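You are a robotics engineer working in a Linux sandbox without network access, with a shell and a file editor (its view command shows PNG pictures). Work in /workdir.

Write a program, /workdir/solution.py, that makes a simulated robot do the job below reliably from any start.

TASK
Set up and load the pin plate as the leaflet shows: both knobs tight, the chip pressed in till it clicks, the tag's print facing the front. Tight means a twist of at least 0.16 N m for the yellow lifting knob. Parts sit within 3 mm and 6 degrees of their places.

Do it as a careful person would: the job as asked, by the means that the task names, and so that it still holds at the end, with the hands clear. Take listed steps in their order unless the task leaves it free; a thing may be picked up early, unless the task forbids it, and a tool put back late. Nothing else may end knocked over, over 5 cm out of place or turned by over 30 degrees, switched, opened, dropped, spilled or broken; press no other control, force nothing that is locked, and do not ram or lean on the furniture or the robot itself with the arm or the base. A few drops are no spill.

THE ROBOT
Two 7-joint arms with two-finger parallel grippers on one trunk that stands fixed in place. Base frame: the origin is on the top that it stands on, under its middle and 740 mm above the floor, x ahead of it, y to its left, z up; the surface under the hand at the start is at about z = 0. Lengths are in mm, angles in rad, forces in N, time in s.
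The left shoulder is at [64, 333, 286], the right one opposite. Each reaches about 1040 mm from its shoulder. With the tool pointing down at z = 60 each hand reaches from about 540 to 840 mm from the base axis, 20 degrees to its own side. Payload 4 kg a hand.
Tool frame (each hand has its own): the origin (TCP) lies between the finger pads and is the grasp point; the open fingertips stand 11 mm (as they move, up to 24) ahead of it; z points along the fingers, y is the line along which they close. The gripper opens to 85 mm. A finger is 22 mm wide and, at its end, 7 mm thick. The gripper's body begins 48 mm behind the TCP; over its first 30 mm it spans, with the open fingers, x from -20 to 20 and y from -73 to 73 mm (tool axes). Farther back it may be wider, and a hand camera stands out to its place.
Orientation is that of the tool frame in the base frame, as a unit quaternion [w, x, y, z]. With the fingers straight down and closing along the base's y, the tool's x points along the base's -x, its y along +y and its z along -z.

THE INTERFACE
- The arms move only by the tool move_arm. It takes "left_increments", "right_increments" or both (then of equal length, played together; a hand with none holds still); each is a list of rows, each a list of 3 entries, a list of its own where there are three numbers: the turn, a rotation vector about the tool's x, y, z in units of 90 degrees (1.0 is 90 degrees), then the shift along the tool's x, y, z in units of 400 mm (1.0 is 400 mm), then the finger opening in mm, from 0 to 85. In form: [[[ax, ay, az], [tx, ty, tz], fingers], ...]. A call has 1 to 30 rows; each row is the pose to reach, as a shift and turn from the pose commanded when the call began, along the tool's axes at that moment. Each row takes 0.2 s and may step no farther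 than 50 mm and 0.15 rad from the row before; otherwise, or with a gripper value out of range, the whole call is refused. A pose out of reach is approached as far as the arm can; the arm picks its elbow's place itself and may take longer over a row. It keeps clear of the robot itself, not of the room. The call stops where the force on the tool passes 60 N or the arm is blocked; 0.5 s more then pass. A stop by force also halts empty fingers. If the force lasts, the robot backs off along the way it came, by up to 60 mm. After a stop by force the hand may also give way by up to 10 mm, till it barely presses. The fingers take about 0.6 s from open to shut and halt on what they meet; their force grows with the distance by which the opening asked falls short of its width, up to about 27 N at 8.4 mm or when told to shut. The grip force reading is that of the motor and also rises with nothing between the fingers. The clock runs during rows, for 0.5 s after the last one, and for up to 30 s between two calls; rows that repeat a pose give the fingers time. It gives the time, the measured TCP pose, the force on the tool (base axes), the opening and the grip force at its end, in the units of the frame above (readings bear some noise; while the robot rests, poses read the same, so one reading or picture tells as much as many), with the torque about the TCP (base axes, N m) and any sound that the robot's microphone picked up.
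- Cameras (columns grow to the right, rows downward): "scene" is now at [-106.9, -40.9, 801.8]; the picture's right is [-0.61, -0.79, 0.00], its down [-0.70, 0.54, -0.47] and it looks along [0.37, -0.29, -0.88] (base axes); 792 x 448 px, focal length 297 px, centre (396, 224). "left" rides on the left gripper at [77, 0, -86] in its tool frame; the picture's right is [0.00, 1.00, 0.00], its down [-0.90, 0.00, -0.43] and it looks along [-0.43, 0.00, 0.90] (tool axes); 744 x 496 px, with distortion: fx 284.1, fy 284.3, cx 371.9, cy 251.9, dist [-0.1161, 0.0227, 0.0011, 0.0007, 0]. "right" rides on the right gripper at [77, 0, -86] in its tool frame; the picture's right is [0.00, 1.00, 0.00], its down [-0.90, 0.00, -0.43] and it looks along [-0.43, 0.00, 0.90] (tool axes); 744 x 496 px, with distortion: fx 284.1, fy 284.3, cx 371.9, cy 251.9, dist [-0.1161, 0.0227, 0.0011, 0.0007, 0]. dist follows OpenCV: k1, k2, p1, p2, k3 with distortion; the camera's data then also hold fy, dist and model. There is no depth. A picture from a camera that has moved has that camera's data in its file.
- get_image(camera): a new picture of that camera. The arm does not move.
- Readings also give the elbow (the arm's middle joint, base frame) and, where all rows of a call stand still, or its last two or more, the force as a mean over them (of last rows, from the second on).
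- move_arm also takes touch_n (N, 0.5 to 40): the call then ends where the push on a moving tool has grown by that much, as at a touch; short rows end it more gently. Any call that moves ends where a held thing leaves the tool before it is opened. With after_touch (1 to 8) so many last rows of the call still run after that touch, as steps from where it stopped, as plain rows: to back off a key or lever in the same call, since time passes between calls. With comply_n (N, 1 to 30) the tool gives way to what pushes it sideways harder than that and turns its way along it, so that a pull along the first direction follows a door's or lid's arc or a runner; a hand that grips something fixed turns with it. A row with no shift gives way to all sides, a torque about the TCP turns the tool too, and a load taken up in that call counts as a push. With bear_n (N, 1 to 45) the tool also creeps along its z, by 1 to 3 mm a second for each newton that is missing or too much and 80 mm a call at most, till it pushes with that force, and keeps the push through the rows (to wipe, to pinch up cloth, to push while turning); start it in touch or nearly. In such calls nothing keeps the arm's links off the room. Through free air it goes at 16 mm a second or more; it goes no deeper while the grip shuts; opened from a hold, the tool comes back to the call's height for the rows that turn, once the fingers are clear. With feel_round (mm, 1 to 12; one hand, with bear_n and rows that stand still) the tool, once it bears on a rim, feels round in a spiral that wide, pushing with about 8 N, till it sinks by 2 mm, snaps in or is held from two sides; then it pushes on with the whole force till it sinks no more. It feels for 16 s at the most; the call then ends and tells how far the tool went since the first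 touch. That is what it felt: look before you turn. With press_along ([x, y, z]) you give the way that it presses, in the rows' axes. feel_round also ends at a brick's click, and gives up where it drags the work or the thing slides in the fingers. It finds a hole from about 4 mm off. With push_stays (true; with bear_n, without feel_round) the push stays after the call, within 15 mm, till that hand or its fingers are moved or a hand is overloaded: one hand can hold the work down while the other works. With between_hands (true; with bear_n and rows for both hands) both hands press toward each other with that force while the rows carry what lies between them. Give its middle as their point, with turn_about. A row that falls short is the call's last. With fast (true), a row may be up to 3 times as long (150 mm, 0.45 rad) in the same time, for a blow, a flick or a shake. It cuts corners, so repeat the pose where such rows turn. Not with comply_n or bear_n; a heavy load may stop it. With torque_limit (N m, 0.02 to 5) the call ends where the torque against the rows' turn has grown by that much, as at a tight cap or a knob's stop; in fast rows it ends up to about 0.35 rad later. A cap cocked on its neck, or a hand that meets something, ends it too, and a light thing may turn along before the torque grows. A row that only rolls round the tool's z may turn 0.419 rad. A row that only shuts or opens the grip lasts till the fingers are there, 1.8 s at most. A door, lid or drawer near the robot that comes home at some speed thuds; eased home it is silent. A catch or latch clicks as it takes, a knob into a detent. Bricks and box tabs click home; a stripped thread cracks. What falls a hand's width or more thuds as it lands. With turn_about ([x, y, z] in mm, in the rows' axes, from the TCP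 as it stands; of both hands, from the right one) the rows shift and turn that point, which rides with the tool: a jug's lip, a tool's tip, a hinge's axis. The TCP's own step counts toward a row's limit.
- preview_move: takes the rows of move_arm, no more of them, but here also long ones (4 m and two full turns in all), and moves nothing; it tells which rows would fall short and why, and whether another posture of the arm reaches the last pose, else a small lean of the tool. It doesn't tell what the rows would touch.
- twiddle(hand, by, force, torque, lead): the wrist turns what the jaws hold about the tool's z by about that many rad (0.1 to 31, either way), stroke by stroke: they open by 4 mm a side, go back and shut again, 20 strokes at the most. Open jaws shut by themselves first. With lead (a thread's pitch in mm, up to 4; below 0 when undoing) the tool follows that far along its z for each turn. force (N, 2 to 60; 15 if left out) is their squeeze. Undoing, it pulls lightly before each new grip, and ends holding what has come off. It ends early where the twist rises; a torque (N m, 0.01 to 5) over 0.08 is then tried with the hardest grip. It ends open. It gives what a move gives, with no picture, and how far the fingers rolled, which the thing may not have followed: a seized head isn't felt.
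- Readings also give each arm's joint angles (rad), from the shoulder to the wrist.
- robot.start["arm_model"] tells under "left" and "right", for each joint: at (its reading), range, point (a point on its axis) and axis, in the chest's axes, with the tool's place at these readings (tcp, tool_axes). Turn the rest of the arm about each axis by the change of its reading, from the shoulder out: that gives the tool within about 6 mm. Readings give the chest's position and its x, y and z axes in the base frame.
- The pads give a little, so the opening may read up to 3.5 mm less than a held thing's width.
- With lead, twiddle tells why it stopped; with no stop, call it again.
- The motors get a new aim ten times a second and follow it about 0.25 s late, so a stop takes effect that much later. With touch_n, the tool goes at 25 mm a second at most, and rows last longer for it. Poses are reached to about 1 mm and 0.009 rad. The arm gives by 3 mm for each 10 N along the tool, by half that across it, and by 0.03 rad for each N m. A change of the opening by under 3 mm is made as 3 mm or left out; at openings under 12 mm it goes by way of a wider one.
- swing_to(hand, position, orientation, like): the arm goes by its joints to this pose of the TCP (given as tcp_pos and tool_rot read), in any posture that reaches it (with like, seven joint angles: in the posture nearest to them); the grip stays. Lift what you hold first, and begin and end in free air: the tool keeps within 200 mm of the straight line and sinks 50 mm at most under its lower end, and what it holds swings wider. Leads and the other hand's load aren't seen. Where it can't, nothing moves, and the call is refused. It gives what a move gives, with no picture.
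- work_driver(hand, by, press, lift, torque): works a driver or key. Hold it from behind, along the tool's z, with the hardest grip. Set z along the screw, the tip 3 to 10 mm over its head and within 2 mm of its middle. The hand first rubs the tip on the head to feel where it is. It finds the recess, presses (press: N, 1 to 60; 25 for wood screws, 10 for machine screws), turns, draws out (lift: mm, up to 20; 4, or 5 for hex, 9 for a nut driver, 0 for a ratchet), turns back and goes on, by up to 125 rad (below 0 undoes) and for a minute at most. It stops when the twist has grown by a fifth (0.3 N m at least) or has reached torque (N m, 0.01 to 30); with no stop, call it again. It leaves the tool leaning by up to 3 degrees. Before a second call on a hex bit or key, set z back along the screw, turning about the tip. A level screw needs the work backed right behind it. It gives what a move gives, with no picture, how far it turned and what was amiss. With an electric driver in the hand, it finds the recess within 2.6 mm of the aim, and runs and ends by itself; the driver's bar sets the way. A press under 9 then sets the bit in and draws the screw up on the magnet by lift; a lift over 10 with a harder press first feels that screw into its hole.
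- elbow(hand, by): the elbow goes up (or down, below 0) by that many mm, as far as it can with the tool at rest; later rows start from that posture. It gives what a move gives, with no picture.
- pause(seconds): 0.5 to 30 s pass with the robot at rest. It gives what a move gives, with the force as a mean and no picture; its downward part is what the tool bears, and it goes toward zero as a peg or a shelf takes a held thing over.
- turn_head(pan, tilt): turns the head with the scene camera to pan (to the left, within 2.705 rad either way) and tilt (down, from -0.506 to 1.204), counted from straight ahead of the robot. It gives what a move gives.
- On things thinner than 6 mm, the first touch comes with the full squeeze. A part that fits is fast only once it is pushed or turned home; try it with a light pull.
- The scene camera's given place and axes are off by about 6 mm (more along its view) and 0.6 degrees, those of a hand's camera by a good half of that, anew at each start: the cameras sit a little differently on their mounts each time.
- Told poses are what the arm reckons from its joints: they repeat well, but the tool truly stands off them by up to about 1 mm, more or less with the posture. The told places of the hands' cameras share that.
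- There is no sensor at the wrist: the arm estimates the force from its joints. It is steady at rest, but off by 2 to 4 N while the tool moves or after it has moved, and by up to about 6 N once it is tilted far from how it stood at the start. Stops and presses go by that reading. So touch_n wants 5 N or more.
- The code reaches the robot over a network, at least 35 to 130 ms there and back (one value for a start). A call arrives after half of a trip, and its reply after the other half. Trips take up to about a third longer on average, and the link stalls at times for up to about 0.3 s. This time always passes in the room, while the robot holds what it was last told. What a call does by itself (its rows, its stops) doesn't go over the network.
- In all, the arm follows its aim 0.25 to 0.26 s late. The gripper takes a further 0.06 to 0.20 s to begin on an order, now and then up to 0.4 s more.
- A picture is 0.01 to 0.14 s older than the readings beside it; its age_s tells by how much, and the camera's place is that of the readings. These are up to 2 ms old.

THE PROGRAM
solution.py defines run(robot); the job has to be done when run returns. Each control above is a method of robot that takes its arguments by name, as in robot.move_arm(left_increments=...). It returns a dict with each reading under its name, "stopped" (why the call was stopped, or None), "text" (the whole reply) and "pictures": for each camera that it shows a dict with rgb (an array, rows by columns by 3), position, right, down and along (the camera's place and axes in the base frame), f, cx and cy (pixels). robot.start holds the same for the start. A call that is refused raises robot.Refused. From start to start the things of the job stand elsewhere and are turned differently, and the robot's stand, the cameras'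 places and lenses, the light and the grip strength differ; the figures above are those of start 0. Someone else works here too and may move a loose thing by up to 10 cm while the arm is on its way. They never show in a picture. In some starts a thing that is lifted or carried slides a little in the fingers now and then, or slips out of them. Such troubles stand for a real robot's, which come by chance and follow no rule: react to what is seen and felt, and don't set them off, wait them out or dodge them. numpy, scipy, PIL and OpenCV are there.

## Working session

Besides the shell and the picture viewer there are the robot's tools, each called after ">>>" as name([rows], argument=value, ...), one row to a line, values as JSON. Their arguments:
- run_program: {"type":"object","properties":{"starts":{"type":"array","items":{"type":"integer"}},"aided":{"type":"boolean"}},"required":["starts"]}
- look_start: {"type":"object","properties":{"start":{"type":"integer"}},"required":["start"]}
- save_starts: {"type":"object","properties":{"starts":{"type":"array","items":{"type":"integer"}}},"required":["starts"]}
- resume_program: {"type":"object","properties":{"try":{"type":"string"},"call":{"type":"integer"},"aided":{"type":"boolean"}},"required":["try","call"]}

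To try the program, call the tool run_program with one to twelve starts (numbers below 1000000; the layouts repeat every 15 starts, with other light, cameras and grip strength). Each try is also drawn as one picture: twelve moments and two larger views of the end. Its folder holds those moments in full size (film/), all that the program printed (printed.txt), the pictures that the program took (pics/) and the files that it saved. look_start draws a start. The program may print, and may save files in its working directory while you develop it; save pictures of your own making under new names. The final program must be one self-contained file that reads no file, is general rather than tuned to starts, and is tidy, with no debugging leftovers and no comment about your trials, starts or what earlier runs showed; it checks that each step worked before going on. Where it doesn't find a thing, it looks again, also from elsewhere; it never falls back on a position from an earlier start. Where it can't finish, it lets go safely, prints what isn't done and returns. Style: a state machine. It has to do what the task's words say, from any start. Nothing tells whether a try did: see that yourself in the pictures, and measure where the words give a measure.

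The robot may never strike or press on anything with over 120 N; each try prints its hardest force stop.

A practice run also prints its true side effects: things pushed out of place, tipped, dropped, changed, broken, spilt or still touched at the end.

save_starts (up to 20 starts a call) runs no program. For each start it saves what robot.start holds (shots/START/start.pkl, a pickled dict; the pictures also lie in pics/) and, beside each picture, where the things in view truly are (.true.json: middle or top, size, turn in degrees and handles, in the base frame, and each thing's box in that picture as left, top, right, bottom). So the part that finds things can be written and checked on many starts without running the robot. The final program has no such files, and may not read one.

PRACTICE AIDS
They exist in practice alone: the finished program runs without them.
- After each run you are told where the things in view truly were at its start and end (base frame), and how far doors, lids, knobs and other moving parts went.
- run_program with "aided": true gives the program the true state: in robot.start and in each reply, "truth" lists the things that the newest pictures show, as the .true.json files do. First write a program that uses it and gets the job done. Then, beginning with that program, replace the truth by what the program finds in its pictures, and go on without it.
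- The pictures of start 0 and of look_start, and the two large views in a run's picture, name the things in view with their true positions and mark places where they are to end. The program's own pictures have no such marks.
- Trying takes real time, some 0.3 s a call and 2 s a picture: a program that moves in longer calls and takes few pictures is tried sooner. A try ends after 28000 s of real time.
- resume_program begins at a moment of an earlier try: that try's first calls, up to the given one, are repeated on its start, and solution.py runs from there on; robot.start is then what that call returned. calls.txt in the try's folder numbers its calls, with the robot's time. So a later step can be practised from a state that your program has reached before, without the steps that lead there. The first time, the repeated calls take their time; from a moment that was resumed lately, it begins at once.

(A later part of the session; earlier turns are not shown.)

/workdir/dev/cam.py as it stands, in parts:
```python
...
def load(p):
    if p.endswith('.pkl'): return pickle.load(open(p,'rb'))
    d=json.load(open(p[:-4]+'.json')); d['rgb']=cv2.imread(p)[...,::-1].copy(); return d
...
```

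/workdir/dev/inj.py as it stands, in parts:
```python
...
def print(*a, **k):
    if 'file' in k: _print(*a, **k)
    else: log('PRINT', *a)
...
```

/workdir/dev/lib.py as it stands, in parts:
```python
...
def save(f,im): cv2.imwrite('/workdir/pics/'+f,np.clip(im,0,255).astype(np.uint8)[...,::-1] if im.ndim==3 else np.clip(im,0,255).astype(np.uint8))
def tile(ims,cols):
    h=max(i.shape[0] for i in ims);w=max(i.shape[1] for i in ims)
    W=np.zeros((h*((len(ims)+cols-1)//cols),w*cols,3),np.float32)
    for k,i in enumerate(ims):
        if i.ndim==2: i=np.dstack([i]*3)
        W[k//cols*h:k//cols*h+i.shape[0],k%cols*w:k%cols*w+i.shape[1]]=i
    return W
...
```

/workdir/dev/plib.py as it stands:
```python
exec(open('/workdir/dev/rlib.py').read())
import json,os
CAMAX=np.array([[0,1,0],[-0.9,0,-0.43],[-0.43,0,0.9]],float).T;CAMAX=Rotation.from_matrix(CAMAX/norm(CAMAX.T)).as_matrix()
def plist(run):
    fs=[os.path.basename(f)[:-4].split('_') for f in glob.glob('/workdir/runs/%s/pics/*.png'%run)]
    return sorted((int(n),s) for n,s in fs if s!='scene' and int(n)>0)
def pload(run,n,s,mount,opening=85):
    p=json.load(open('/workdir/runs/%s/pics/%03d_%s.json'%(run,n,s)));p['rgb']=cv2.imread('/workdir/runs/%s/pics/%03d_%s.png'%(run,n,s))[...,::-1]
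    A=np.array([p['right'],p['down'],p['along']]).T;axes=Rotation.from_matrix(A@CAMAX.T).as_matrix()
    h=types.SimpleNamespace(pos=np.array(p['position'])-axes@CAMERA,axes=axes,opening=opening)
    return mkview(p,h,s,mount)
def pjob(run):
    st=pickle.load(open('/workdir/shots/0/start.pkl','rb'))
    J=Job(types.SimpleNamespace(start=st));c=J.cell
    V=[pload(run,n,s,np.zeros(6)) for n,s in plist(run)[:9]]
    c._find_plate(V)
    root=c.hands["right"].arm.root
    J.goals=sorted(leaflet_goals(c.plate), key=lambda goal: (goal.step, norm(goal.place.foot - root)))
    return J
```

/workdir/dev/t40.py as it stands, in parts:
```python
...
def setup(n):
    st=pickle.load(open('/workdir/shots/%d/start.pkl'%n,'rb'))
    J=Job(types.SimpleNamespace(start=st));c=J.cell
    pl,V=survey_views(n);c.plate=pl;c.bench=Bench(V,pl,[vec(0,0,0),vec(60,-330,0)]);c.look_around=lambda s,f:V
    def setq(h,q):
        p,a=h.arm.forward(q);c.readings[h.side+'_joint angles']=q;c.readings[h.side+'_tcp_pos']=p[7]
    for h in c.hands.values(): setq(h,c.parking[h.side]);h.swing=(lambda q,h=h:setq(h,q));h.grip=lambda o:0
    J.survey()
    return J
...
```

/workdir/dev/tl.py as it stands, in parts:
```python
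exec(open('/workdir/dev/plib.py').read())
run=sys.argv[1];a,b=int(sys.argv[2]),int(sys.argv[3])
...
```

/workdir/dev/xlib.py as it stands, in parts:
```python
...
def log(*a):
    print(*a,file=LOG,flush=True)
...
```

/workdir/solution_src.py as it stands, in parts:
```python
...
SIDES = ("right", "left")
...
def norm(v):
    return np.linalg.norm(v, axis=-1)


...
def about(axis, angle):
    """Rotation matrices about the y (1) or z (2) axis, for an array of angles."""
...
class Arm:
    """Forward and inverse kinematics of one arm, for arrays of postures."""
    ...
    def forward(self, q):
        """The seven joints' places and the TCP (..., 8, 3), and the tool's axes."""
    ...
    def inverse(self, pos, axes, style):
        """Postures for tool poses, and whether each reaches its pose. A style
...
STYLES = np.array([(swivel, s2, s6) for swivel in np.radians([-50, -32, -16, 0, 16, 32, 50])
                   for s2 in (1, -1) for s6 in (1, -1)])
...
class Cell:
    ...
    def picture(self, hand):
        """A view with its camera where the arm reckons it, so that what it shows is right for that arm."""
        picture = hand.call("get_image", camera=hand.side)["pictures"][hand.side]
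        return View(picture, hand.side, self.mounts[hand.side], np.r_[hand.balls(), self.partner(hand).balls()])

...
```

View /workdir/runs/041_start120/film.png

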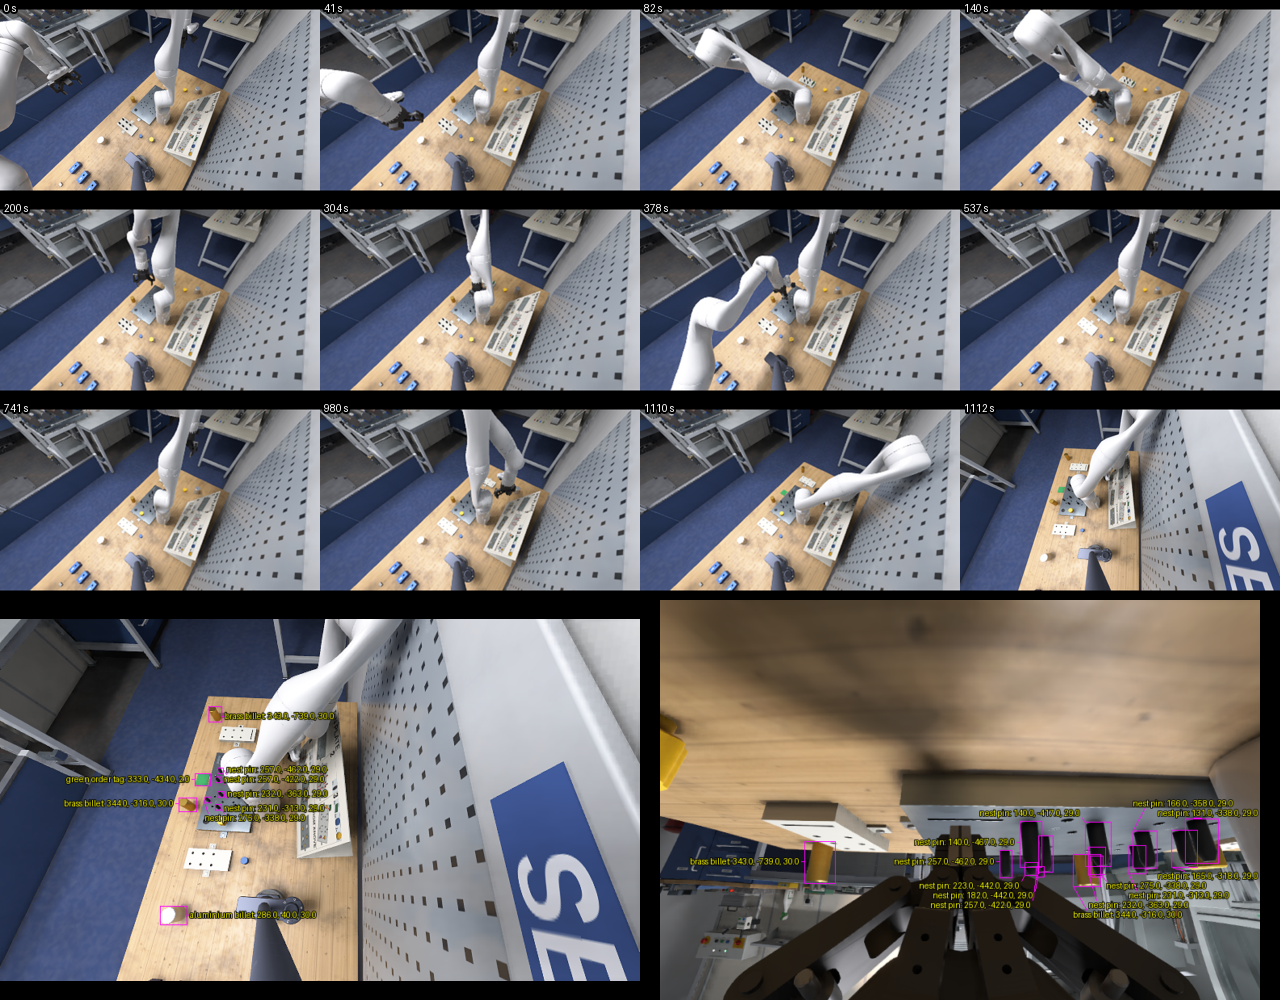

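```bash
cd /workdir && cat dev/rlib.py | head -40; cat dev/build.sh; cat > dev/elb.py <<'E'
exec(open('/workdir/dev/rlib.py').read())
import re
st=pickle.load(open('/workdir/shots/0/start.pkl','rb'))
A={s[0]:Arm(st,s) for s in SIDES}
rows=[]
for f in sorted(glob.glob('/workdir/runs/*/log.txt')):
    for l in open(f):
        m=re.match(r'\s+(\d+) t(\d+) (\w+) ([rl]) .*pos \[([^\]]*)\].* q \[([^\]]*)\](.*)',l)
        if m:
            q=np.array(m[6].split(),float)
            if len(q)==7: rows.append((f.split('/')[-2],int(m[1]),m[3],m[4],np.array(m[5].split(),float),q,'leant' in m[7]))
print(len(rows))
for s in 'rl':
    R=[r for r in rows if r[3]==s];Q=np.array([r[5] for r in R]);P=A[s].forward(Q)[0]
    x=P[:,3,0];o=np.argsort(x)
    print(s,np.percentile(x,[0,0.1,1,5,20,50]))
    for i in o[:28 if s=='r' else 3]: print(R[i][0],R[i][1],R[i][2],'elbow',P[i,3].round(),'wrist',P[i,5].round(),'tcp',R[i][4].round(),R[i][5],'LEANT' if R[i][6] else '')
    print([(r[0],P[i,3].round()) for i,r in enumerate(R) if r[6]])
print(A['r'].forward(np.array([-2.611, 0.819, -0.387, 2.501, -0.674, 0.466, -0.178]))[0].round())
E
OPENBLAS_NUM_THREADS=1 python3 dev/elb.py
```

```text
exec(open('/workdir/dev/lib.py').read())
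import re
BYNAME={k.name:k for k in KINDS}
NAMES={'nest pin':PIN,'green order tag':TAG,'blue data chip':CHIP,'yellow lifting knob':KNOB,'brass billet':BRASS,'aluminium billet':ALUMINIUM}
def surveys(run):
    """per survey: picture numbers, last call number"""
    out=[];on=False
    for l in open('/workdir/runs/%s/log.txt'%run):
        if l.startswith('SURVEY'): out.append([[],0]);on=True
        elif l[0]!=' ' : on=False
        elif on:
            m=re.match(r'\s+(\d+) t\d+ picture (\d+)',l)
            if m: out[-1][0].append(int(m[2]));out[-1][1]=int(m[1])
    return out
def load_job(run,call):
    """the job as of the last choose before that call"""
    st=pickle.load(open('/workdir/shots/0/start.pkl','rb'))
    J=Job(types.SimpleNamespace(start=st));c=J.cell
    fs=sorted(glob.glob('/workdir/runs/%s/state*.pkl'%run));prev=[f for f in fs if int(f[-8:-4])<call]
    s=pickle.load(open(prev[-1] if prev else fs[0],'rb'))
    c.plate=Plate(*s['plate']);c.mounts=s['mounts'];c.bench=Bench.__new__(Bench);c.bench.__dict__.update(s['bench'])
    if prev:
        c.parts=[Part(BYNAME[k],f,m) for k,f,m in s['parts']];G=leaflet_goals(c.plate)
        for k,f,done,i in s['goals']:
            g=min(G,key=lambda g:norm(g.place.foot-f));g.done=done;g.part=None if i is None else c.parts[i];J.goals.append(g)
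    def setq(h,q):
        p,a=h.arm.forward(q);c.readings[h.side+'_joint angles']=q;c.readings[h.side+'_tcp_pos']=p[7]
    for h in c.hands.values(): setq(h,c.parking[h.side]);h.swing=(lambda q,h=h:setq(h,q));h.grip=lambda o:0
    return J
def joints_at(run):
    Q={};out={}
    for l in open('/workdir/runs/%s/log.txt'%run):
        m=re.match(r'\s+\d+ t\d+ \w+ ([lr]) .* q \[([^\]]*)\]',l)
        if m: Q[{'l':'left','r':'right'}[m[1]]]=[float(x) for x in m[2].split()]
        m=re.match(r'\s+(\d+) t\d+ picture (\d+)',l)
        if m: out[int(m[2])]=dict(Q)
    return out
def load_views(run,ids,c):
    V=[];T={};JQ=joints_at(run)
    for i in ids:
#!/bin/sh
# usage: dev/build.sh [extra files...]  -> solution.py
cd /workdir && cat src/*.py "$@" > solution.py && python3 -m py_compile solution.py && rm -rf __pycache__ && wc -l solution.py
20688
r [-217.48 -188.27  -74.45   -4.95   50.66  102.37]
023_start69 146 swing elbow [-217. -563.  500.] wrist [  16. -566.  289.] tcp [ 256. -572.   93.] [-2.42  1.05 -0.98  2.52 -1.69  0.08  2.29] LEANT
028_start45 182 move_ elbow [-217. -472.  569.] wrist [-106. -507.  277.] tcp [ 111. -511.   58.] [-2.65  0.84 -0.44  2.52  2.48 -0.45 -0.2 ] LEANT
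028_start63 158 move_ elbow [-217. -472.  569.] wrist [-109. -513.  277.] tcp [ 109. -512.   57.] [-2.65  0.84 -0.45  2.5  -0.61  0.45 -0.26] LEANT
028_start58 511 swing elbow [-209. -375.  606.] wrist [  15. -528.  448.] tcp [  15. -527.  138.] [-2.93  0.72 -1.72  2.45  0.86  1.03  2.24] 
022_start63 1105 swing elbow [-206. -457.  586.] wrist [ -36. -690.  460.] tcp [ -36. -692.  149.] [-2.66  0.79 -1.34  1.96  0.87  1.14  2.7 ] 
028_start45 176 move_ elbow [-203. -468.  584.] wrist [-109. -513.  288.] tcp [ 112. -512.   69.] [-2.64  0.79 -0.44  2.5   2.53 -0.51 -0.28] 
032_start49 118 move_ elbow [-201. -571.  512.] wrist [-110. -650.  222.] tcp [ 148. -648.   48.] [-2.38  1.01 -0.44  2.12 -0.75  0.73  2.77] 
022_start63 1104 swing elbow [-199. -426.  603.] wrist [-113. -714.  509.] tcp [-110. -786.  207.] [-2.75  0.73 -1.27  1.73  0.81  1.02  2.62] 
028_start58 320 swing elbow [-192. -407.  614.] wrist [  71. -496.  466.] tcp [  71. -498.  156.] [-2.79  0.69 -1.93  2.5   0.75  1.06  2.7 ] 
020_start58 435 swing elbow [-190. -432.  609.] wrist [  33. -558.  426.] tcp [  33. -558.  117.] [-2.71  0.71 -1.51  2.42  0.94  0.94 -0.26] 
034_start58 457 swing elbow [-189. -432.  609.] wrist [  32. -556.  423.] tcp [  32. -558.  114.] [-2.71  0.71 -1.5   2.43  0.95  0.92 -0.26] 
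034_start58 462 move_ elbow [-189. -533.  558.] wrist [  32. -559.  336.] tcp [  32. -558.   26.] [-2.43  0.88 -1.1   2.53  1.46  0.76 -0.67] 
028_start58 439 swing elbow [-188. -418.  614.] wrist [  69. -511.  460.] tcp [  69. -511.  149.] [-2.75  0.69 -1.84  2.48  0.79  1.04  1.98] 
026_start80 489 swing elbow [-188. -444.  606.] wrist [  44. -559.  428.] tcp [  44. -558.  119.] [-2.67  0.72 -1.53  2.42  0.93  0.95  0.75] 
028_start53 178 move_ elbow [-188. -523.  566.] wrist [-111. -612.  274.] tcp [ 110. -612.   57.] [-2.46  0.85 -0.47  2.24 -0.6   0.61  2.64] 
033_start88 563 swing elbow [-187. -431.  612.] wrist [  35. -560.  430.] tcp [  35. -558.  120.] [-2.71  0.7  -1.52  2.41  0.93  0.94 -0.25] 
020_start58 440 move_ elbow [-187. -527.  565.] wrist [  33. -560.  342.] tcp [  32. -559.   32.] [-2.44  0.86 -1.12  2.52  1.41  0.77 -0.63] 
028_start58 436 swing elbow [-185. -408.  619.] wrist [  69. -497.  456.] tcp [  70. -495.  146.] [-2.78  0.67 -1.87  2.52  0.77  1.    1.21] 
033_start88 568 move_ elbow [-185. -529.  565.] wrist [  35. -561.  342.] tcp [  34. -559.   32.] [-2.43  0.86 -1.12  2.52  1.41  0.77 -0.64] 
028_start58 438 swing elbow [-184. -419.  617.] wrist [  69. -520.  459.] tcp [  66. -505.  152.] [-2.74  0.68 -1.8   2.46  0.74  1.06  1.69] 
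028_start58 360 swing elbow [-184. -459.  604.] wrist [  67. -523.  426.] tcp [  67. -523.  117.] [-2.61  0.73 -1.64  2.52  0.95  0.96  2.68] 
033_start95 522 swing elbow [-183. -438.  612.] wrist [  42. -558.  429.] tcp [  43. -558.  120.] [-2.68  0.7  -1.52  2.42  0.93  0.94 -0.29] 
035_start65 619 swing elbow [-183. -447.  609.] wrist [  45. -560.  425.] tcp [  45. -560.  115.] [-2.65  0.71 -1.5   2.42  0.95  0.93 -0.3 ] 
037_start80 492 swing elbow [-182. -441.  612.] wrist [  45. -558.  429.] tcp [  45. -558.  120.] [-2.67  0.7  -1.52  2.42  0.93  0.94 -0.29] 
028_start58 516 swing elbow [-182. -272.  625.] wrist [  86. -123.  554.] tcp [ 182. -191.  269.] [-0.27 -0.62 -0.98  2.2  -0.14  1.2   0.41] 
020_start50 445 swing elbow [-181. -443.  612.] wrist [  46. -559.  427.] tcp [  45. -558.  117.] [-2.66  0.7  -1.51  2.42  0.93  0.92 -0.3 ] 
026_start80 494 move_ elbow [-180. -542.  558.] wrist [  46. -562.  341.] tcp [  46. -559.   31.] [-2.39  0.88 -1.14  2.52  1.42  0.78  0.36] 
035_start51 715 move_ elbow [-179. -520.  575.] wrist [-105. -616.  285.] tcp [  67. -616.   27.] [-2.45  0.82 -0.49  2.24 -0.38  0.46  2.41] 
[('023_start69', array([-217., -563.,  500.])), ('028_start45', array([-217., -472.,  569.])), ('028_start63', array([-217., -472.,  569.]))]
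l [-133.89  -41.28   35.9    66.46   94.83  153.75]
035_start74 950 swing elbow [-134.  125.  598.] wrist [129.  50. 443.] tcp [130.  51. 134.] [ 2.37  0.72  1.6   2.29 -0.85  1.07 -2.79] 
035_start74 949 swing elbow [-81. 112. 617.] wrist [188.  12. 489.] tcp [244. -34. 187.] [ 2.19  0.65  1.53  2.06 -0.83  0.94 -2.81] 
037_start80 667 swing elbow [-74. 124. 627.] wrist [150.  40. 424.] tcp [160.  86. 119.] [ 2.19  0.61  1.32  2.27 -0.61  0.92 -2.9 ] 
[]
[[  60. -330.  158.]
 [  57. -325.  286.]
 [ -79. -398.  429.]
 [-207. -480.  575.]
 [-141. -503.  378.]
 [-110. -512.  278.]
 [   5. -514.  156.]
 [ 103. -515.   53.]]
```

View /workdir/runs/041_start120/pics/635_scene.png

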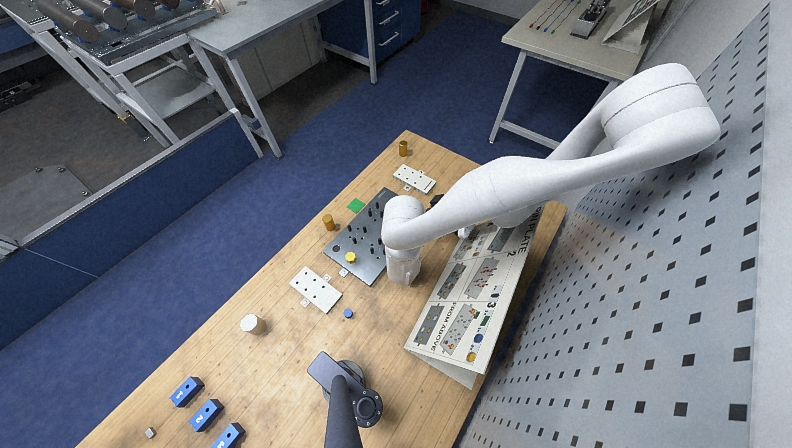

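```bash
cd /workdir && ls shots | tr '\n' ' '; cat > dev/wall.py <<'E'
exec(open('/workdir/dev/plib.py').read())
ims=[]
def rect(p,X,ys,zs):
    Y,Z=np.meshgrid(ys,zs);P=np.stack([np.full_like(Y,X),Y,Z],-1)-p['position']
    d=P@np.array(p['along']);u=p['cx']+p['f']*(P@np.array(p['right']))/d;v=p['cy']+p['f']*(P@np.array(p['down']))/d
    u[d<1]=-9
    return cv2.remap(np.ascontiguousarray(p['rgb']),u.astype(np.float32),v.astype(np.float32),cv2.INTER_LINEAR)
for s in sorted(int(x) for x in os.listdir('/workdir/shots'))[:20]:
    st=pickle.load(open('/workdir/shots/%d/start.pkl'%s,'rb'));p=st['pictures']['scene']
    im=rect(p,-290.,np.arange(-800,0,1.),np.arange(800,-100,-1.))
    g=im.mean(-1)[150:600,350:760];g=g-cv2.GaussianBlur(g,(0,0),15)
    out=[]
    for ax in (0,1):
        per=np.arange(25,60,0.05);t=np.arange(g.shape[ax])
        pw=[np.abs(np.tensordot(g,np.exp(2j*np.pi*t/q),(ax,0))).sum() for q in per];out.append(per[np.argmax(pw)])
    print(s,np.round(p['position']),np.round(out,2),'wall if 38:',np.round(p['position'][0]+(-290-p['position'][0])*38/np.array(out)))
    im=cv2.resize(im,None,fx=.36,fy=.36,interpolation=cv2.INTER_AREA);cv2.putText(im,str(s),(5,20),0,.7,(255,0,0),2);ims.append(im)
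save('t89.png',tile(ims[:15],5))
st=pickle.load(open('/workdir/shots/0/start.pkl','rb'));A=Arm(st,'right')
for q,t in (([-2.611,0.819,-0.387,2.501,-0.674,0.466,-0.178],'hit120'),([-2.42,1.05,-0.98,2.52,-1.69,0.08,2.29],'hit69'),([-2.65,0.84,-0.44,2.52,2.48,-0.45,-0.2],'hit45'),([-2.65,0.84,-0.45,2.5,-0.61,0.45,-0.26],'hit63'),([-2.93,0.72,-1.72,2.45,0.86,1.03,2.24],'free58'),([-2.66,0.79,-1.34,1.96,0.87,1.14,2.7],'free63'),([-2.64,0.79,-0.44,2.5,2.53,-0.51,-0.28],'free45'),([-2.38,1.01,-0.44,2.12,-0.75,0.73,2.77],'free49')):
    q=np.array(q);P=A.forward(q)[0];a=q*A.sign;F=about(2,a[0])@about(1,a[1])@about(2,a[2]);print(t,P[3].round(),F[:,1].round(2))
E
OPENBLAS_NUM_THREADS=1 python3 dev/wall.py
```

```text
0 1 10 11 12 13 14 2 3 4 5 6 7 8 9 0 [-107.  -41.  802.] [38.85 38.4 ] wall if 38: [-286. -288.]
1 [-130.  -61.  803.] [38.3 38.5] wall if 38: [-289. -288.]
2 [-117.  -53.  800.] [39.6  40.05] wall if 38: [-283. -281.]
3 [-106.  -37.  801.] [40.8  40.65] wall if 38: [-277. -278.]
4 [-109.  -40.  800.] [42.5  41.15] wall if 38: [-271. -276.]
5 [-128.  -56.  800.] [39.85 38.7 ] wall if 38: [-282. -287.]
6 [-110.  -50.  805.] [37.75 38.4 ] wall if 38: [-291. -288.]
7 [-125.  -59.  803.] [41.2 41.7] wall if 38: [-277. -275.]
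8 [-126.  -61.  804.] [42.55 40.55] wall if 38: [-272. -280.]
9 [-117.  -48.  799.] [38.05 38.45] wall if 38: [-290. -288.]
10 [-125.  -49.  796.] [39.9 39.3] wall if 38: [-282. -285.]
11 [-106.  -56.  814.] [40.8  42.05] wall if 38: [-277. -272.]
12 [-124.  -53.  799.] [38.1 38.4] wall if 38: [-290. -288.]
13 [-108.  -42.  802.] [37.7 38.1] wall if 38: [-291. -290.]
14 [-136.  -53.  794.] [39.55 38.55] wall if 38: [-284. -288.]
hit120 [-207. -480.  575.] [ 0.69 -0.67  0.28]
hit69 [-217. -563.  500.] [ 0.68 -0.15  0.72]
hit45 [-217. -472.  569.] [ 0.68 -0.66  0.32]
hit63 [-217. -472.  569.] [ 0.68 -0.66  0.32]
free58 [-209. -375.  606.] [0.7  0.3  0.65]
free63 [-206. -457.  586.] [0.71 0.11 0.69]
free45 [-203. -468.  584.] [ 0.7  -0.65  0.3 ]
free49 [-201. -571.  512.] [ 0.79 -0.5   0.36]
```

View /workdir/pics/t89.png

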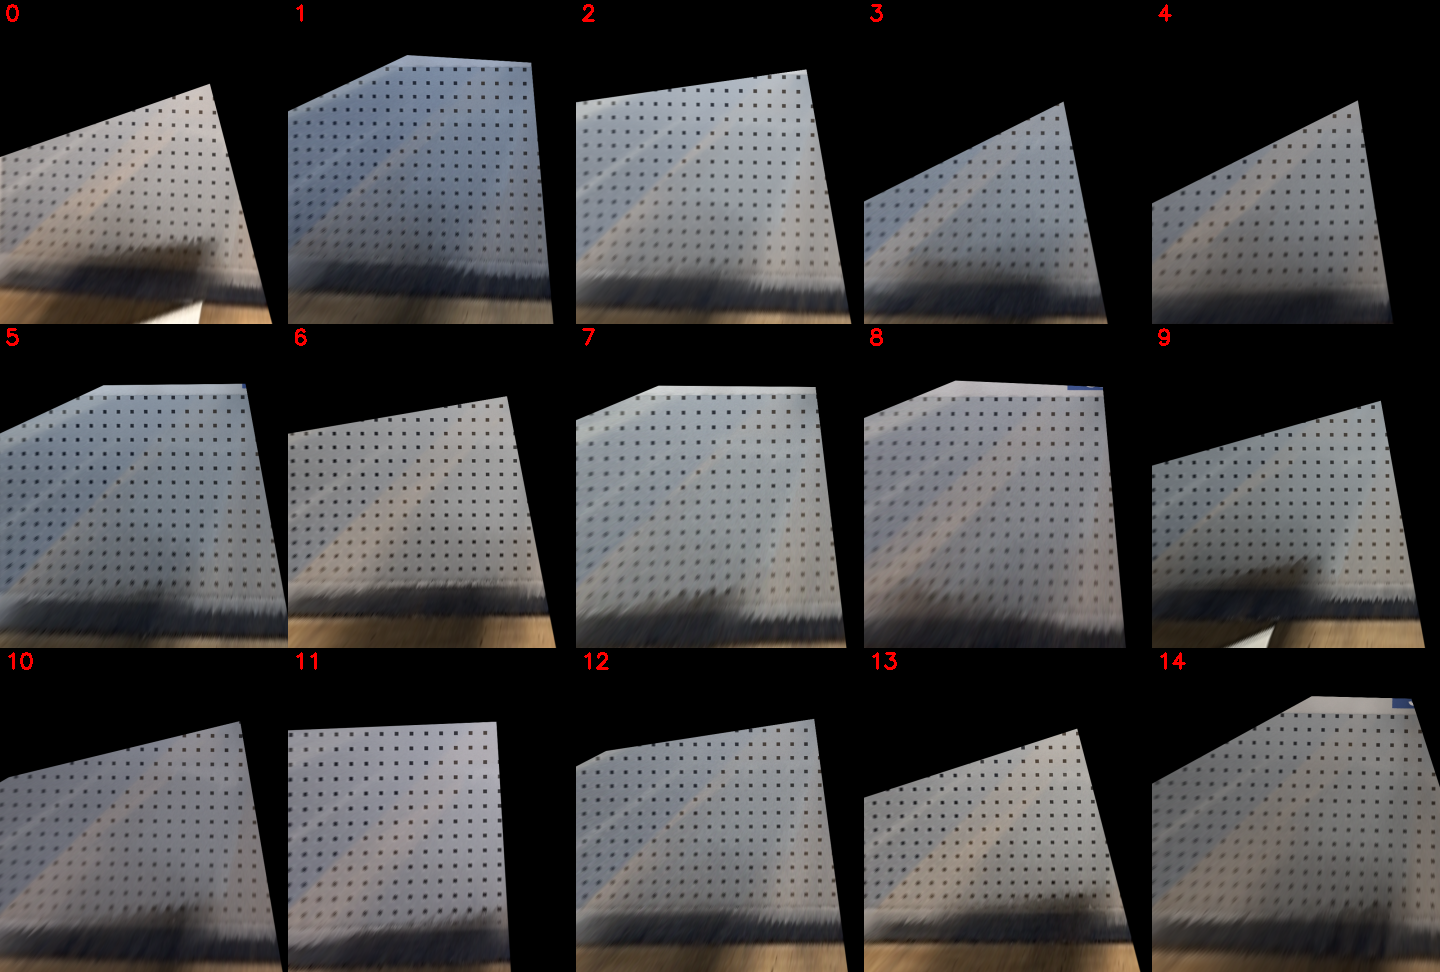

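```bash
cd /workdir && cat runs/0[23]*/log.txt | grep -E "^ +[0-9]+ t[0-9]+ (swing|move_)" | sed -E 's/^.* gf [-0-9.]+ q (\[[^]]*\])? *//' | tr '|' '\n' | sed -E 's/-?[0-9]+(\.[0-9]+)?/N/g; s/(left|right)/X/g; s/^ +//; s/ +$//' | cut -c1-150 | sort | uniq -c | sort -rn | head -40; ls dev | tr '\n' ' '
```

```text
  50911 
   1667 stopped in row N (X hand): the force on the tool changed by as much as was asked; the commanded pose now lies on the row's line, as far along as the t
    393 stops so far: N
    204 stopped in row N (X hand): it sank and bears again, or is held from two sides; the commanded pose is now the measured one the X tool went since the fi
     95 hardest press of base, trunk or arm so far: N N
     62 heard: snap
     32 the X tool went since the first touch: [N, N, N]
     28 heard: thud
     27 stopped in row N (X hand): the held thing X the tool; the commanded pose is now the measured one
     19 stopped (X hand): the held thing X the tool; the commanded pose is now the measured one
     17 stopped (X hand): the held thing X the tool; the commanded pose is now the measured one heard: thud
      3 stopped in row N (X hand): the arm was blocked; the commanded pose is now the measured one stops so far: N
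      3 heard: thud, thud
      2 the X upper arm leant on something, up to N N
      2 stopped in row N (X hand): the held thing X the tool; the commanded pose is now the measured one heard: thud
      2 stopped in row N (X hand): the arm was blocked (upper arm on something outside); the commanded pose is now the measured one the X upper arm leant on s
      2 X hand out of reach, approached as far as the arm can: row N (row N: the arm would meet the robot's body; short by N mm and N rad)
      1 stopped in row N (X hand): the arm was blocked; the commanded pose is now the measured one X hand out of reach, approached as far as the arm can: row 
      1 stopped in row N (X hand): the arm was blocked (upper arm on something outside); the commanded pose is now the measured one the X tool went since the 
      1 stopped (X hand): the arm was blocked (upper arm on something outside); the commanded pose is now the measured one the X upper arm leant on something,
      1 heard: thud, thud, thud, thud
      1 X hand out of reach, approached as far as the arm can: row N (row N: joint N at its end (N is at the shoulder); short by N mm and N rad)
ba.pkl base.py build.sh cal.pkl cal100.pkl cam.py e1.py e2.py e3.py e4.py e5.py elb.py ev.sh fake.py inj.py inj2.py kin0.py lg.sh lib.py mont.py plib.py pverify.py res100.py rlib.py sh.py slib.py slide.py sol_026.py sol_033.py sol_036.py sol_039.py src_bak27 src_bak30 src_bak34 src_bak36 src_bak39 swings.pkl t1.py t10.py t11.py t12.py t13.py t2.py t20.py t21.py t22.py t23.py t24.py t25.py t26.py t27.py t28.py t29.py t3.py t30.py t31.py t32.py t33.py t34.py t35.py t4.py t40.py t41.py t42.py t43.py t44.py t45.py t46.py t47.py t48.py t49.py t5.py t50.py t51.py t52.py t53.py t54.py t55.py t56.py t57.py t58.py t59.py t6.py t60.py t61.py t62.py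 t63.py t64.py t65.py t7.py t70.py t71.py t72.py t73.py t74.py t75.py t8.py t80.py t81.py t82.py t83.py t84.py t85.py t86.py t87.py t88.py t9.py tl.py trace.py truth.pkl tw.py v1.py v2.py v3.py v4.py verify.py wall.py x1.py x2.py x3.py x4.py x5.py x6.py x7.py xlib.py y1.py y2.py y3.py 
```

```bash
cd /workdir && cat > dev/elb2.py <<'E'
exec(open('/workdir/dev/rlib.py').read())
st=pickle.load(open('/workdir/shots/0/start.pkl','rb'))
A={s[0]:Arm(st,s) for s in SIDES}
out=[]
for f in sorted(glob.glob('/workdir/runs/0[23]*/log.txt')):
    last={}
    for l in open(f):
        m=re.match(r'\s+(\d+) t(\d+) (\w+) ([rl]) .*pos \[([^\]]*)\].* q \[([^\]]*)\](.*)',l)
        if not m: continue
        q=np.array(m[6].split(),float);s=m[4]
        if len(q)!=7: continue
        if m[3]=='swing': last[s]=q;continue
        if s not in last or 'touch_n' not in l: continue
        a=A[s];q0=last.pop(s);P0,R0=a.forward(q0);P,R=a.forward(q)
        if P[3,0]>-60: continue
        qs,g=a.inverse(np.tile(P0[7],(len(STYLES),1)),np.tile(R0,(len(STYLES),1,1)),STYLES)
        i=norm(a.forward(qs)[0][:,3]-P0[3]).argmin()
        qq,g=a.inverse(P[7],R,STYLES[i]);E=a.forward(qq)[0][3]
        out.append((P[3,0],E[0],P0[3,0],np.degrees(STYLES[i,0]),f.split('/')[-2],m[1],P[7].round()))
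out.sort(key=lambda o:o[0]);d=np.array([o[0]-o[1] for o in out]);print(len(d),np.percentile(d,[0,1,10,50,90,100]))
for o in out[:16]: print('real %.0f planned %.0f above %.0f swivel %.0f'%o[:4],*o[4:])
for o in sorted(out,key=lambda o:o[0]-o[1])[:6]: print('  real %.0f planned %.0f above %.0f swivel %.0f'%o[:4],*o[4:])
E
OPENBLAS_NUM_THREADS=1 python3 dev/elb2.py; cat dev/lib.py; nproc
```

```text
43 [-28.4  -26.93 -18.27  -2.17  20.04  29.77]
real -217 planned -209 above -131 swivel -16 028_start63 158 [ 108. -515.   56.]
real -203 planned -200 above -126 swivel -16 028_start45 176 [ 111. -513.   69.]
real -201 planned -177 above -151 swivel -16 032_start49 118 [ 147. -650.   49.]
real -189 planned -209 above -189 swivel -50 034_start58 462 [  33. -560.   26.]
real -188 planned -171 above -131 swivel -16 028_start53 178 [ 108. -612.   56.]
real -187 planned -207 above -190 swivel -50 020_start58 440 [  31. -560.   32.]
real -185 planned -205 above -187 swivel -50 033_start88 568 [  33. -561.   32.]
real -180 planned -195 above -188 swivel -50 026_start80 494 [  48. -563.   32.]
real -179 planned -161 above -124 swivel -16 035_start51 715 [  67. -617.   28.]
real -178 planned -198 above -183 swivel -50 035_start65 624 [  44. -559.   26.]
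real -176 planned -196 above -181 swivel -50 020_start50 450 [  45. -556.   32.]
real -176 planned -198 above -183 swivel -50 033_start95 527 [  42. -560.   31.]
real -174 planned -194 above -182 swivel -50 037_start80 497 [  48. -562.   32.]
real -160 planned -136 above -108 swivel -16 032_start49 107 [ 151. -647.   52.]
real -158 planned -133 above -109 swivel -16 032_start51 203 [ 150. -653.   55.]
real -141 planned -134 above -96 swivel 0 022_start63 1076 [ -39. -681.   28.]
  real -123 planned -95 above -78 swivel -16 032_start48 32 [ 150. -647.   50.]
  real -158 planned -133 above -109 swivel -16 032_start51 203 [ 150. -653.   55.]
  real -160 planned -136 above -108 swivel -16 032_start49 107 [ 151. -647.   52.]
  real -201 planned -177 above -151 swivel -16 032_start49 118 [ 147. -650.   49.]
  real -179 planned -161 above -124 swivel -16 035_start51 715 [  67. -617.   28.]
  real -127 planned -109 above -83 swivel -16 033_start91 812 [  39. -426.   55.]
import glob,pickle,sys,time,types
exec(compile(''.join(open(f).read() for f in sorted(glob.glob('/workdir/src/*.py'))),'/workdir/solution_src.py','exec'))
open('/workdir/solution_src.py','w').write(''.join(open(f).read() for f in sorted(glob.glob('/workdir/src/*.py'))))
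np.set_printoptions(precision=2,suppress=True,linewidth=200)
def shots(n):
    return pickle.load(open(glob.glob('/workdir/runs/00[78]_start%d/shots.pkl'%(n+15))[0],'rb'))
def save(f,im): cv2.imwrite('/workdir/pics/'+f,np.clip(im,0,255).astype(np.uint8)[...,::-1] if im.ndim==3 else np.clip(im,0,255).astype(np.uint8))
def tile(ims,cols):
    h=max(i.shape[0] for i in ims);w=max(i.shape[1] for i in ims)
    W=np.zeros((h*((len(ims)+cols-1)//cols),w*cols,3),np.float32)
    for k,i in enumerate(ims):
        if i.ndim==2: i=np.dstack([i]*3)
        W[k//cols*h:k//cols*h+i.shape[0],k%cols*w:k%cols*w+i.shape[1]]=i
    return W
_ST=pickle.load(open('/workdir/shots/0/start.pkl','rb'));ARMS={s:Arm(_ST,s) for s in SIDES}
def mkview(p,h,side,mount,Q={}):
    hb=hand_balls(h.opening);B=[np.c_[carry(hb,h.pos,h.axes),hb[:,3]]]
    for s,a in ARMS.items():
        B.append([(*a.shoulder[:2],z,50) for z in range(110,320,30)])
        if s in Q: B.append(np.c_[a.balls(np.array(Q[s]))])
    return View(p,side,mount,np.concatenate(B))
2
```

```bash
cd /workdir && grep -n -E "the arm was blocked;|robot's body" runs/0[23]*/log.txt | cut -c1-330; cat > dev/elb3.py <<'E'
exec(open('/workdir/dev/rlib.py').read())
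A={s[0]:ARMS[s] for s in SIDES}
D=[]
for f in sorted(glob.glob('/workdir/runs/0[23]*/log.txt')):
    last={}
    for l in open(f):
        m=re.match(r'\s+(\d+) t(\d+) (\w+) ([rl]) .*pos \[([^\]]*)\].* q \[([^\]]*)\](.*)',l)
        if not m: continue
        q=np.array(m[6].split(),float);s=m[4]
        if len(q)!=7: continue
        if m[3]=='swing': last[s]=q;continue
        if s not in last or 'touch_n' not in l: continue
        D.append((s,last.pop(s),q))
pickle.dump(D,open('/workdir/dev/drift.pkl','wb'))
def jac(a,q):
    P,R=a.forward(q);J=[]
    for i in range(7):
        P2,R2=a.forward(q+1e-4*np.eye(7)[i]);W=R2@np.swapaxes(R,-1,-2)
        J.append(np.c_[(P2[:,7]-P[:,7])/1000,W[:,2,1],W[:,0,2],W[:,1,0]]/1e-4)
    return np.stack(J,-1)
for s in 'rl':
    a=A[s];Q0=np.array([d[1] for d in D if d[0]==s]);Q1=np.array([d[2] for d in D if d[0]==s])
    P1,R1=a.forward(Q1);q=Q0.copy();N=6
    for k in range(N):
        P,R=a.forward(q);e=np.c_[(P1[:,7]-P[:,7])/1000,Rotation.from_matrix(R1@np.swapaxes(R,-1,-2)).as_rotvec()]/(N-k)
        q=q+(np.linalg.pinv(jac(a,q))@e[...,None])[...,0]
    E=a.forward(q)[0][:,3];d=norm(E-P1[:,3]);print(s,len(d),'min-norm miss',np.percentile(d,[50,90,99,100]))
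    near=P1[:,3,0]<-60
    if near.any(): print(np.c_[P1[near,3,0],E[near,0],d[near]][np.argsort(P1[near,3,0])][:20].round().T)
E
OPENBLAS_NUM_THREADS=1 python3 dev/elb3.py; head -50 dev/fake.py; ls -t dev/t*.py dev/x*.py dev/y*.py | head -30 | tr '\n' ' '; cat dev/xlib.py | head -60
```

```text
runs/020_start51/log.txt:112:    79 t201 move_ l 2 {'bear_n': 12, 'feel_round': 4} pos [ 166.  -355.9   49.1] F [1.5 1.  9. ] T [ 0.1  -0.16  0.  ] op 12.0 gf 39.9 q [ 0.84  1.57 -1.69  1.07  1.46  1.31  0.45]  left hand out of reach, approached as far as the arm can: row 2 (row 2: the arm would meet the robot's body; short by 0
runs/020_start54/log.txt:482:    320 t634 move_ l 7  pos [ 200.5 -360.5   54.3] F [ 1.  -3.1  2.1] T [ 0.19  0.12 -0.13] op 29.6 gf 26.1 q  stopped in row 7 (left hand): the arm was blocked; the commanded pose is now the measured one stops so far: 1
runs/020_start54/log.txt:483:PRINT recover: the left arm fell short: stopped in row 7 (left hand): the arm was blocked; the commanded pose is now the measured one
runs/020_start54/log.txt:486:    322 t638 move_ l 7  pos [ 200.4 -360.4   54.2] F [-1.1 -1.4  3.4] T [ 0.1  -0.09 -0.11] op 30.0 gf 25.1 q  stopped in row 7 (left hand): the arm was blocked; the commanded pose is now the measured one stops so far: 2
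runs/020_start54/log.txt:487:PRINT recover: the left arm fell short: stopped in row 7 (left hand): the arm was blocked; the commanded pose is now the measured one
runs/020_start54/log.txt:490:    324 t642 move_ l 7  pos [ 200.4 -360.5   54.5] F [-1.3 -2.2  2.3] T [ 0.29 -0.16 -0.15] op 30.0 gf 25.4 q  stopped in row 7 (left hand): the arm was blocked; the commanded pose is now the measured one stops so far: 3
runs/020_start54/log.txt:491:PRINT recover: the left arm fell short: stopped in row 7 (left hand): the arm was blocked; the commanded pose is now the measured one
runs/020_start54/log.txt:494:    326 t645 move_ l 6  pos [ 200.4 -360.5   54.5] F [-1.5 -2.1 -0.3] T [ 0.34 -0.14 -0.15] op 30.0 gf 25.9 q  stopped in row 6 (left hand): the arm was blocked; the commanded pose is now the measured one left hand out of reach, approached as far as the arm can: row 5 (row 5: joint 4 at its end (1 is
runs/020_start54/log.txt:495:PRINT recover: the left arm fell short: stopped in row 6 (left hand): the arm was blocked; the commanded pose is now the measured one
runs/035_start51/log.txt:60:    47 t111 move_ r 2 {'bear_n': 12, 'feel_round': 4} pos [ 151.6 -338.6   46.7] F [-9.2  4.4  8.7] T [-0.17 -0.08 -0.1 ] op 12.0 gf 39.7 q [-0.48  1.11 -0.61  2.13  0.44  1.17  2.56]  right hand out of reach, approached as far as the arm can: row 2 (row 2: the arm would meet the robot's body; short b
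r 2111 min-norm miss [ 1.54  3.26  5.95 20.05]
[[-217. -203. -201. -189. -188. -187. -185. -180. -179. -178. -176. -176. -174. -160. -158. -141. -127. -123. -115. -113.]
 [-220. -204. -191. -187. -187. -187. -182. -177. -179. -177. -173. -176. -173. -159. -157. -140. -112. -125. -118. -112.]
 [   3.    1.   12.    3.    2.    1.    3.    4.    1.    2.    5.    0.    2.    1.    1.    1.   17.    2.    4.    1.]]
l 1503 min-norm miss [1.37 3.88 5.14 9.32]
T=pickle.load(open('/workdir/dev/truth.pkl','rb'))
KN={'nest pin':PIN,'green order tag':TAG,'blue data chip':CHIP,'yellow lifting knob':KNOB,'brass billet':BRASS,'aluminium billet':ALUMINIUM}
def true_parts(L):
    P=[]
    for o in L:
        k=KN.get(o['name'])
        if not k: continue
        c=np.array(o['centre'])
        if o['tilt'] in(0,180): P.append(Part(k,c-UP*k.length/2))
        else:
            ry=np.round((c[1]+130)/520)*520-130 if abs(c[1]+686)>3 else -750
            f=about(2,np.sign(c[1]-ry)*np.pi/2)@about(1,np.pi/2);P.append(Part(k,c-f[:,2]*21,f))
    return P
def lean_of(ax): return np.degrees(np.arcsin(ax[2,0])),np.degrees(np.arctan2(ax[0,1],-ax[1,1]))
def show(t):
    if t is None: return 'NONE'
    return '%s %s%s->%s%s %s c%.1f open%.0f pick(l%.0f h%.0f) place(l%.0f h%.0f) foot%s'%(t.part.kind.name,t.part.middle[:2].round(),'' if t.part.upright else 'L' if abs(t.part.axis[2])<.5 else 'U',t.goal.place.middle[:2].round(),'' if t.goal.step else ' RELAY'+('' if t.goal.place.upright else ' lying'),t.pick.hand.side,t.cost,t.opening,*lean_of(t.pick.axes),*lean_of(t.place.axes),t.grasp.part.foot)
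dev/tl.py dev/t88.py dev/t87.py dev/t86.py dev/t85.py dev/t84.py dev/t83.py dev/t82.py dev/t81.py dev/t80.py dev/t75.py dev/t74.py dev/t40.py dev/t71.py dev/t73.py dev/t72.py dev/t70.py dev/t65.py dev/t64.py dev/t63.py dev/y2.py dev/t62.py dev/y3.py dev/t61.py dev/t60.py dev/t59.py dev/t58.py dev/t57.py dev/t56.py dev/t43.py 
import pickle,time,types
LOG=open('log.txt','a');SHOTS=[]
def log(*a):
    print(*a,file=LOG,flush=True)
def brief(h,r,tag=''):
    t=r['text'];extra=[l for l in t.split('\n') if not l.startswith(('stopped','left_','right_','chest','head','clock','truth','left joints','right joints'))]
    log('  ',tag,'t%.1f'%r['clock'],'pos',h.pos,'F',h.force,'T',np.array(r[h.side+'_ft_torque']),'open',h.opening,'gf',r[h.side+'_gripper_force'],'stop',r['stopped'],' | '.join(extra)[:600],[k for k in r if not k.startswith(('left','right','chest','head','clock','truth','text','pictures','stopped'))])
def snap(c,h,tag):
    r=h.call('get_image',camera=h.side);p=r['pictures'][h.side]
    v=View(p,h.side,h);v.correct(c.mounts[h.side])
    if c.plate:
        v.holes=spot_holes(v,c.plate,PLATE_HOLES,3.0);settle(v,c.plate,c.mounts[h.side])
    SHOTS.append((tag,h.side,p,types.SimpleNamespace(pos=h.pos,axes=h.axes,opening=h.opening),r.get('truth')))
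    v.truth=r.get('truth');return v
def truth_near(v,p,d=30):
    t=v.truth or [];t=t['things'] if isinstance(t,dict) else t
    return [(o['name'],o['centre'],o['tilt'],o['yaw']) for o in t if norm(np.array(o['centre'])-p)<d]
def told(v,p):
    return v.reckoned[0]+v.reckoned[1]@v.axes.T@(p-v.origin)
def survey(c):
    V=[]
    c.park(c.hands['left'])
    for side,cam,heading,lean in[('right',(80,-660,400),180,5),('right',(250,-480,250),200,25),('right',(340,-400,330),350,0),('right',(330,-480,250),300,-10),('right',None,0,0),('left',(130,-110,380),180,5),('left',(230,-280,300),230,20),('left',(310,-260,330),330,5)]:
        h=c.hands[side]
        if cam is None: c.park(h);continue
        q=c.viewpoint(h,vec(*cam),np.radians(heading+vec(-10,0,10)),np.radians(lean));c.go(h,q,hand_balls(85));V.append(snap(c,h,'survey'))
    pl=[match_plate(v) for v in V];plate=pl[int(np.argmax([len(v.holes[0]) for v in V]))]
    plate,c.mounts=calibrate(V,plate,c.mounts)
    for v in V: v.correct(c.mounts[v.side]);v.holes=spot_holes(v,plate,PLATE_HOLES,3.)
    c.plate,c.mounts=calibrate(V,plate,c.mounts);log(c.plate,c.mounts)
    pickle.dump((c.plate.origin,c.plate.yaw,c.mounts),open('cal.pkl','wb'))
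def load_cal(c,path):
    o,y,c.mounts=pickle.load(open(path,'rb'));c.plate=Plate(o,y)
def pick(c,part,goal,sides=SIDES,leans=LEANS):
    t=c.plan(part,goal,sides,leans);log(part.kind.name,part.foot,goal.foot,show(t),t.grasp.part.foot);h=t.hand
    c.park(c.partner(h));h.grip(t.opening)
    c.go(h,t.pick.above,hand_balls(t.opening))
    v=snap(c,h,'prepick '+part.kind.name);bias=told(v,part.middle)-part.middle;log('   bias',bias,len(v.holes[0]))
    brief(h,h.move(t.pick.pos+bias+25*UP,t.pick.axes),'down1')
    v=snap(c,h,'near '+part.kind.name)
    brief(h,h.move(t.pick.pos+bias,t.pick.axes,touch_n=10),'down2');log('   err',h.pos-t.pick.pos-bias,np.degrees(turn_of(h.axes@t.pick.axes.T)))
    brief(h,h.grip(0),'grip')
    snap(c,h,'gripped '+part.kind.name)
    brief(h,h.move(h.pos+20*UP,step=8),'lift1')
    brief(h,h.move(t.pick.pos+t.pick.rise*UP),'lift2')
    v=snap(c,h,'lifted '+part.kind.name);log('   truth',truth_near(v,h.pos,45),'expected',t.grasp.carried(h.pos,h.axes).middle)
    c.go(h,t.place.above,np.r_[hand_balls(h.opening),t.grasp.part.balls()],part)
    v=snap(c,h,'preplace '+part.kind.name);t.bias=told(v,goal.middle)-goal.middle;log('   bias',t.bias,len(v.holes[0]),'truth',truth_near(v,h.pos,45),'expected',t.grasp.carried(h.pos,h.axes).middle)
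    return t
def release(c,t,part,goal):
    h=t.hand
    brief(h,h.grip(t.opening),'open')
    brief(h,h.move(h.pos+20*UP,step=10),'up');h.move(t.place.pos+t.place.rise*UP,t.place.axes)
    v=snap(c,h,'placed '+part.kind.name);log('   truth',truth_near(v,goal.middle),'goal',goal.middle)
    part.foot,part.frame=goal.foot,goal.frame
def nearest(c,kind,p): return min((q for q in c.parts if q.kind is kind),key=lambda q:norm(q.foot[:2]-p))
np.set_printoptions(precision=2,suppress=True,linewidth=250)
def layout_of(robot):
    t=robot.start['truth'];t=t['things'] if isinstance(t,dict) else t
```

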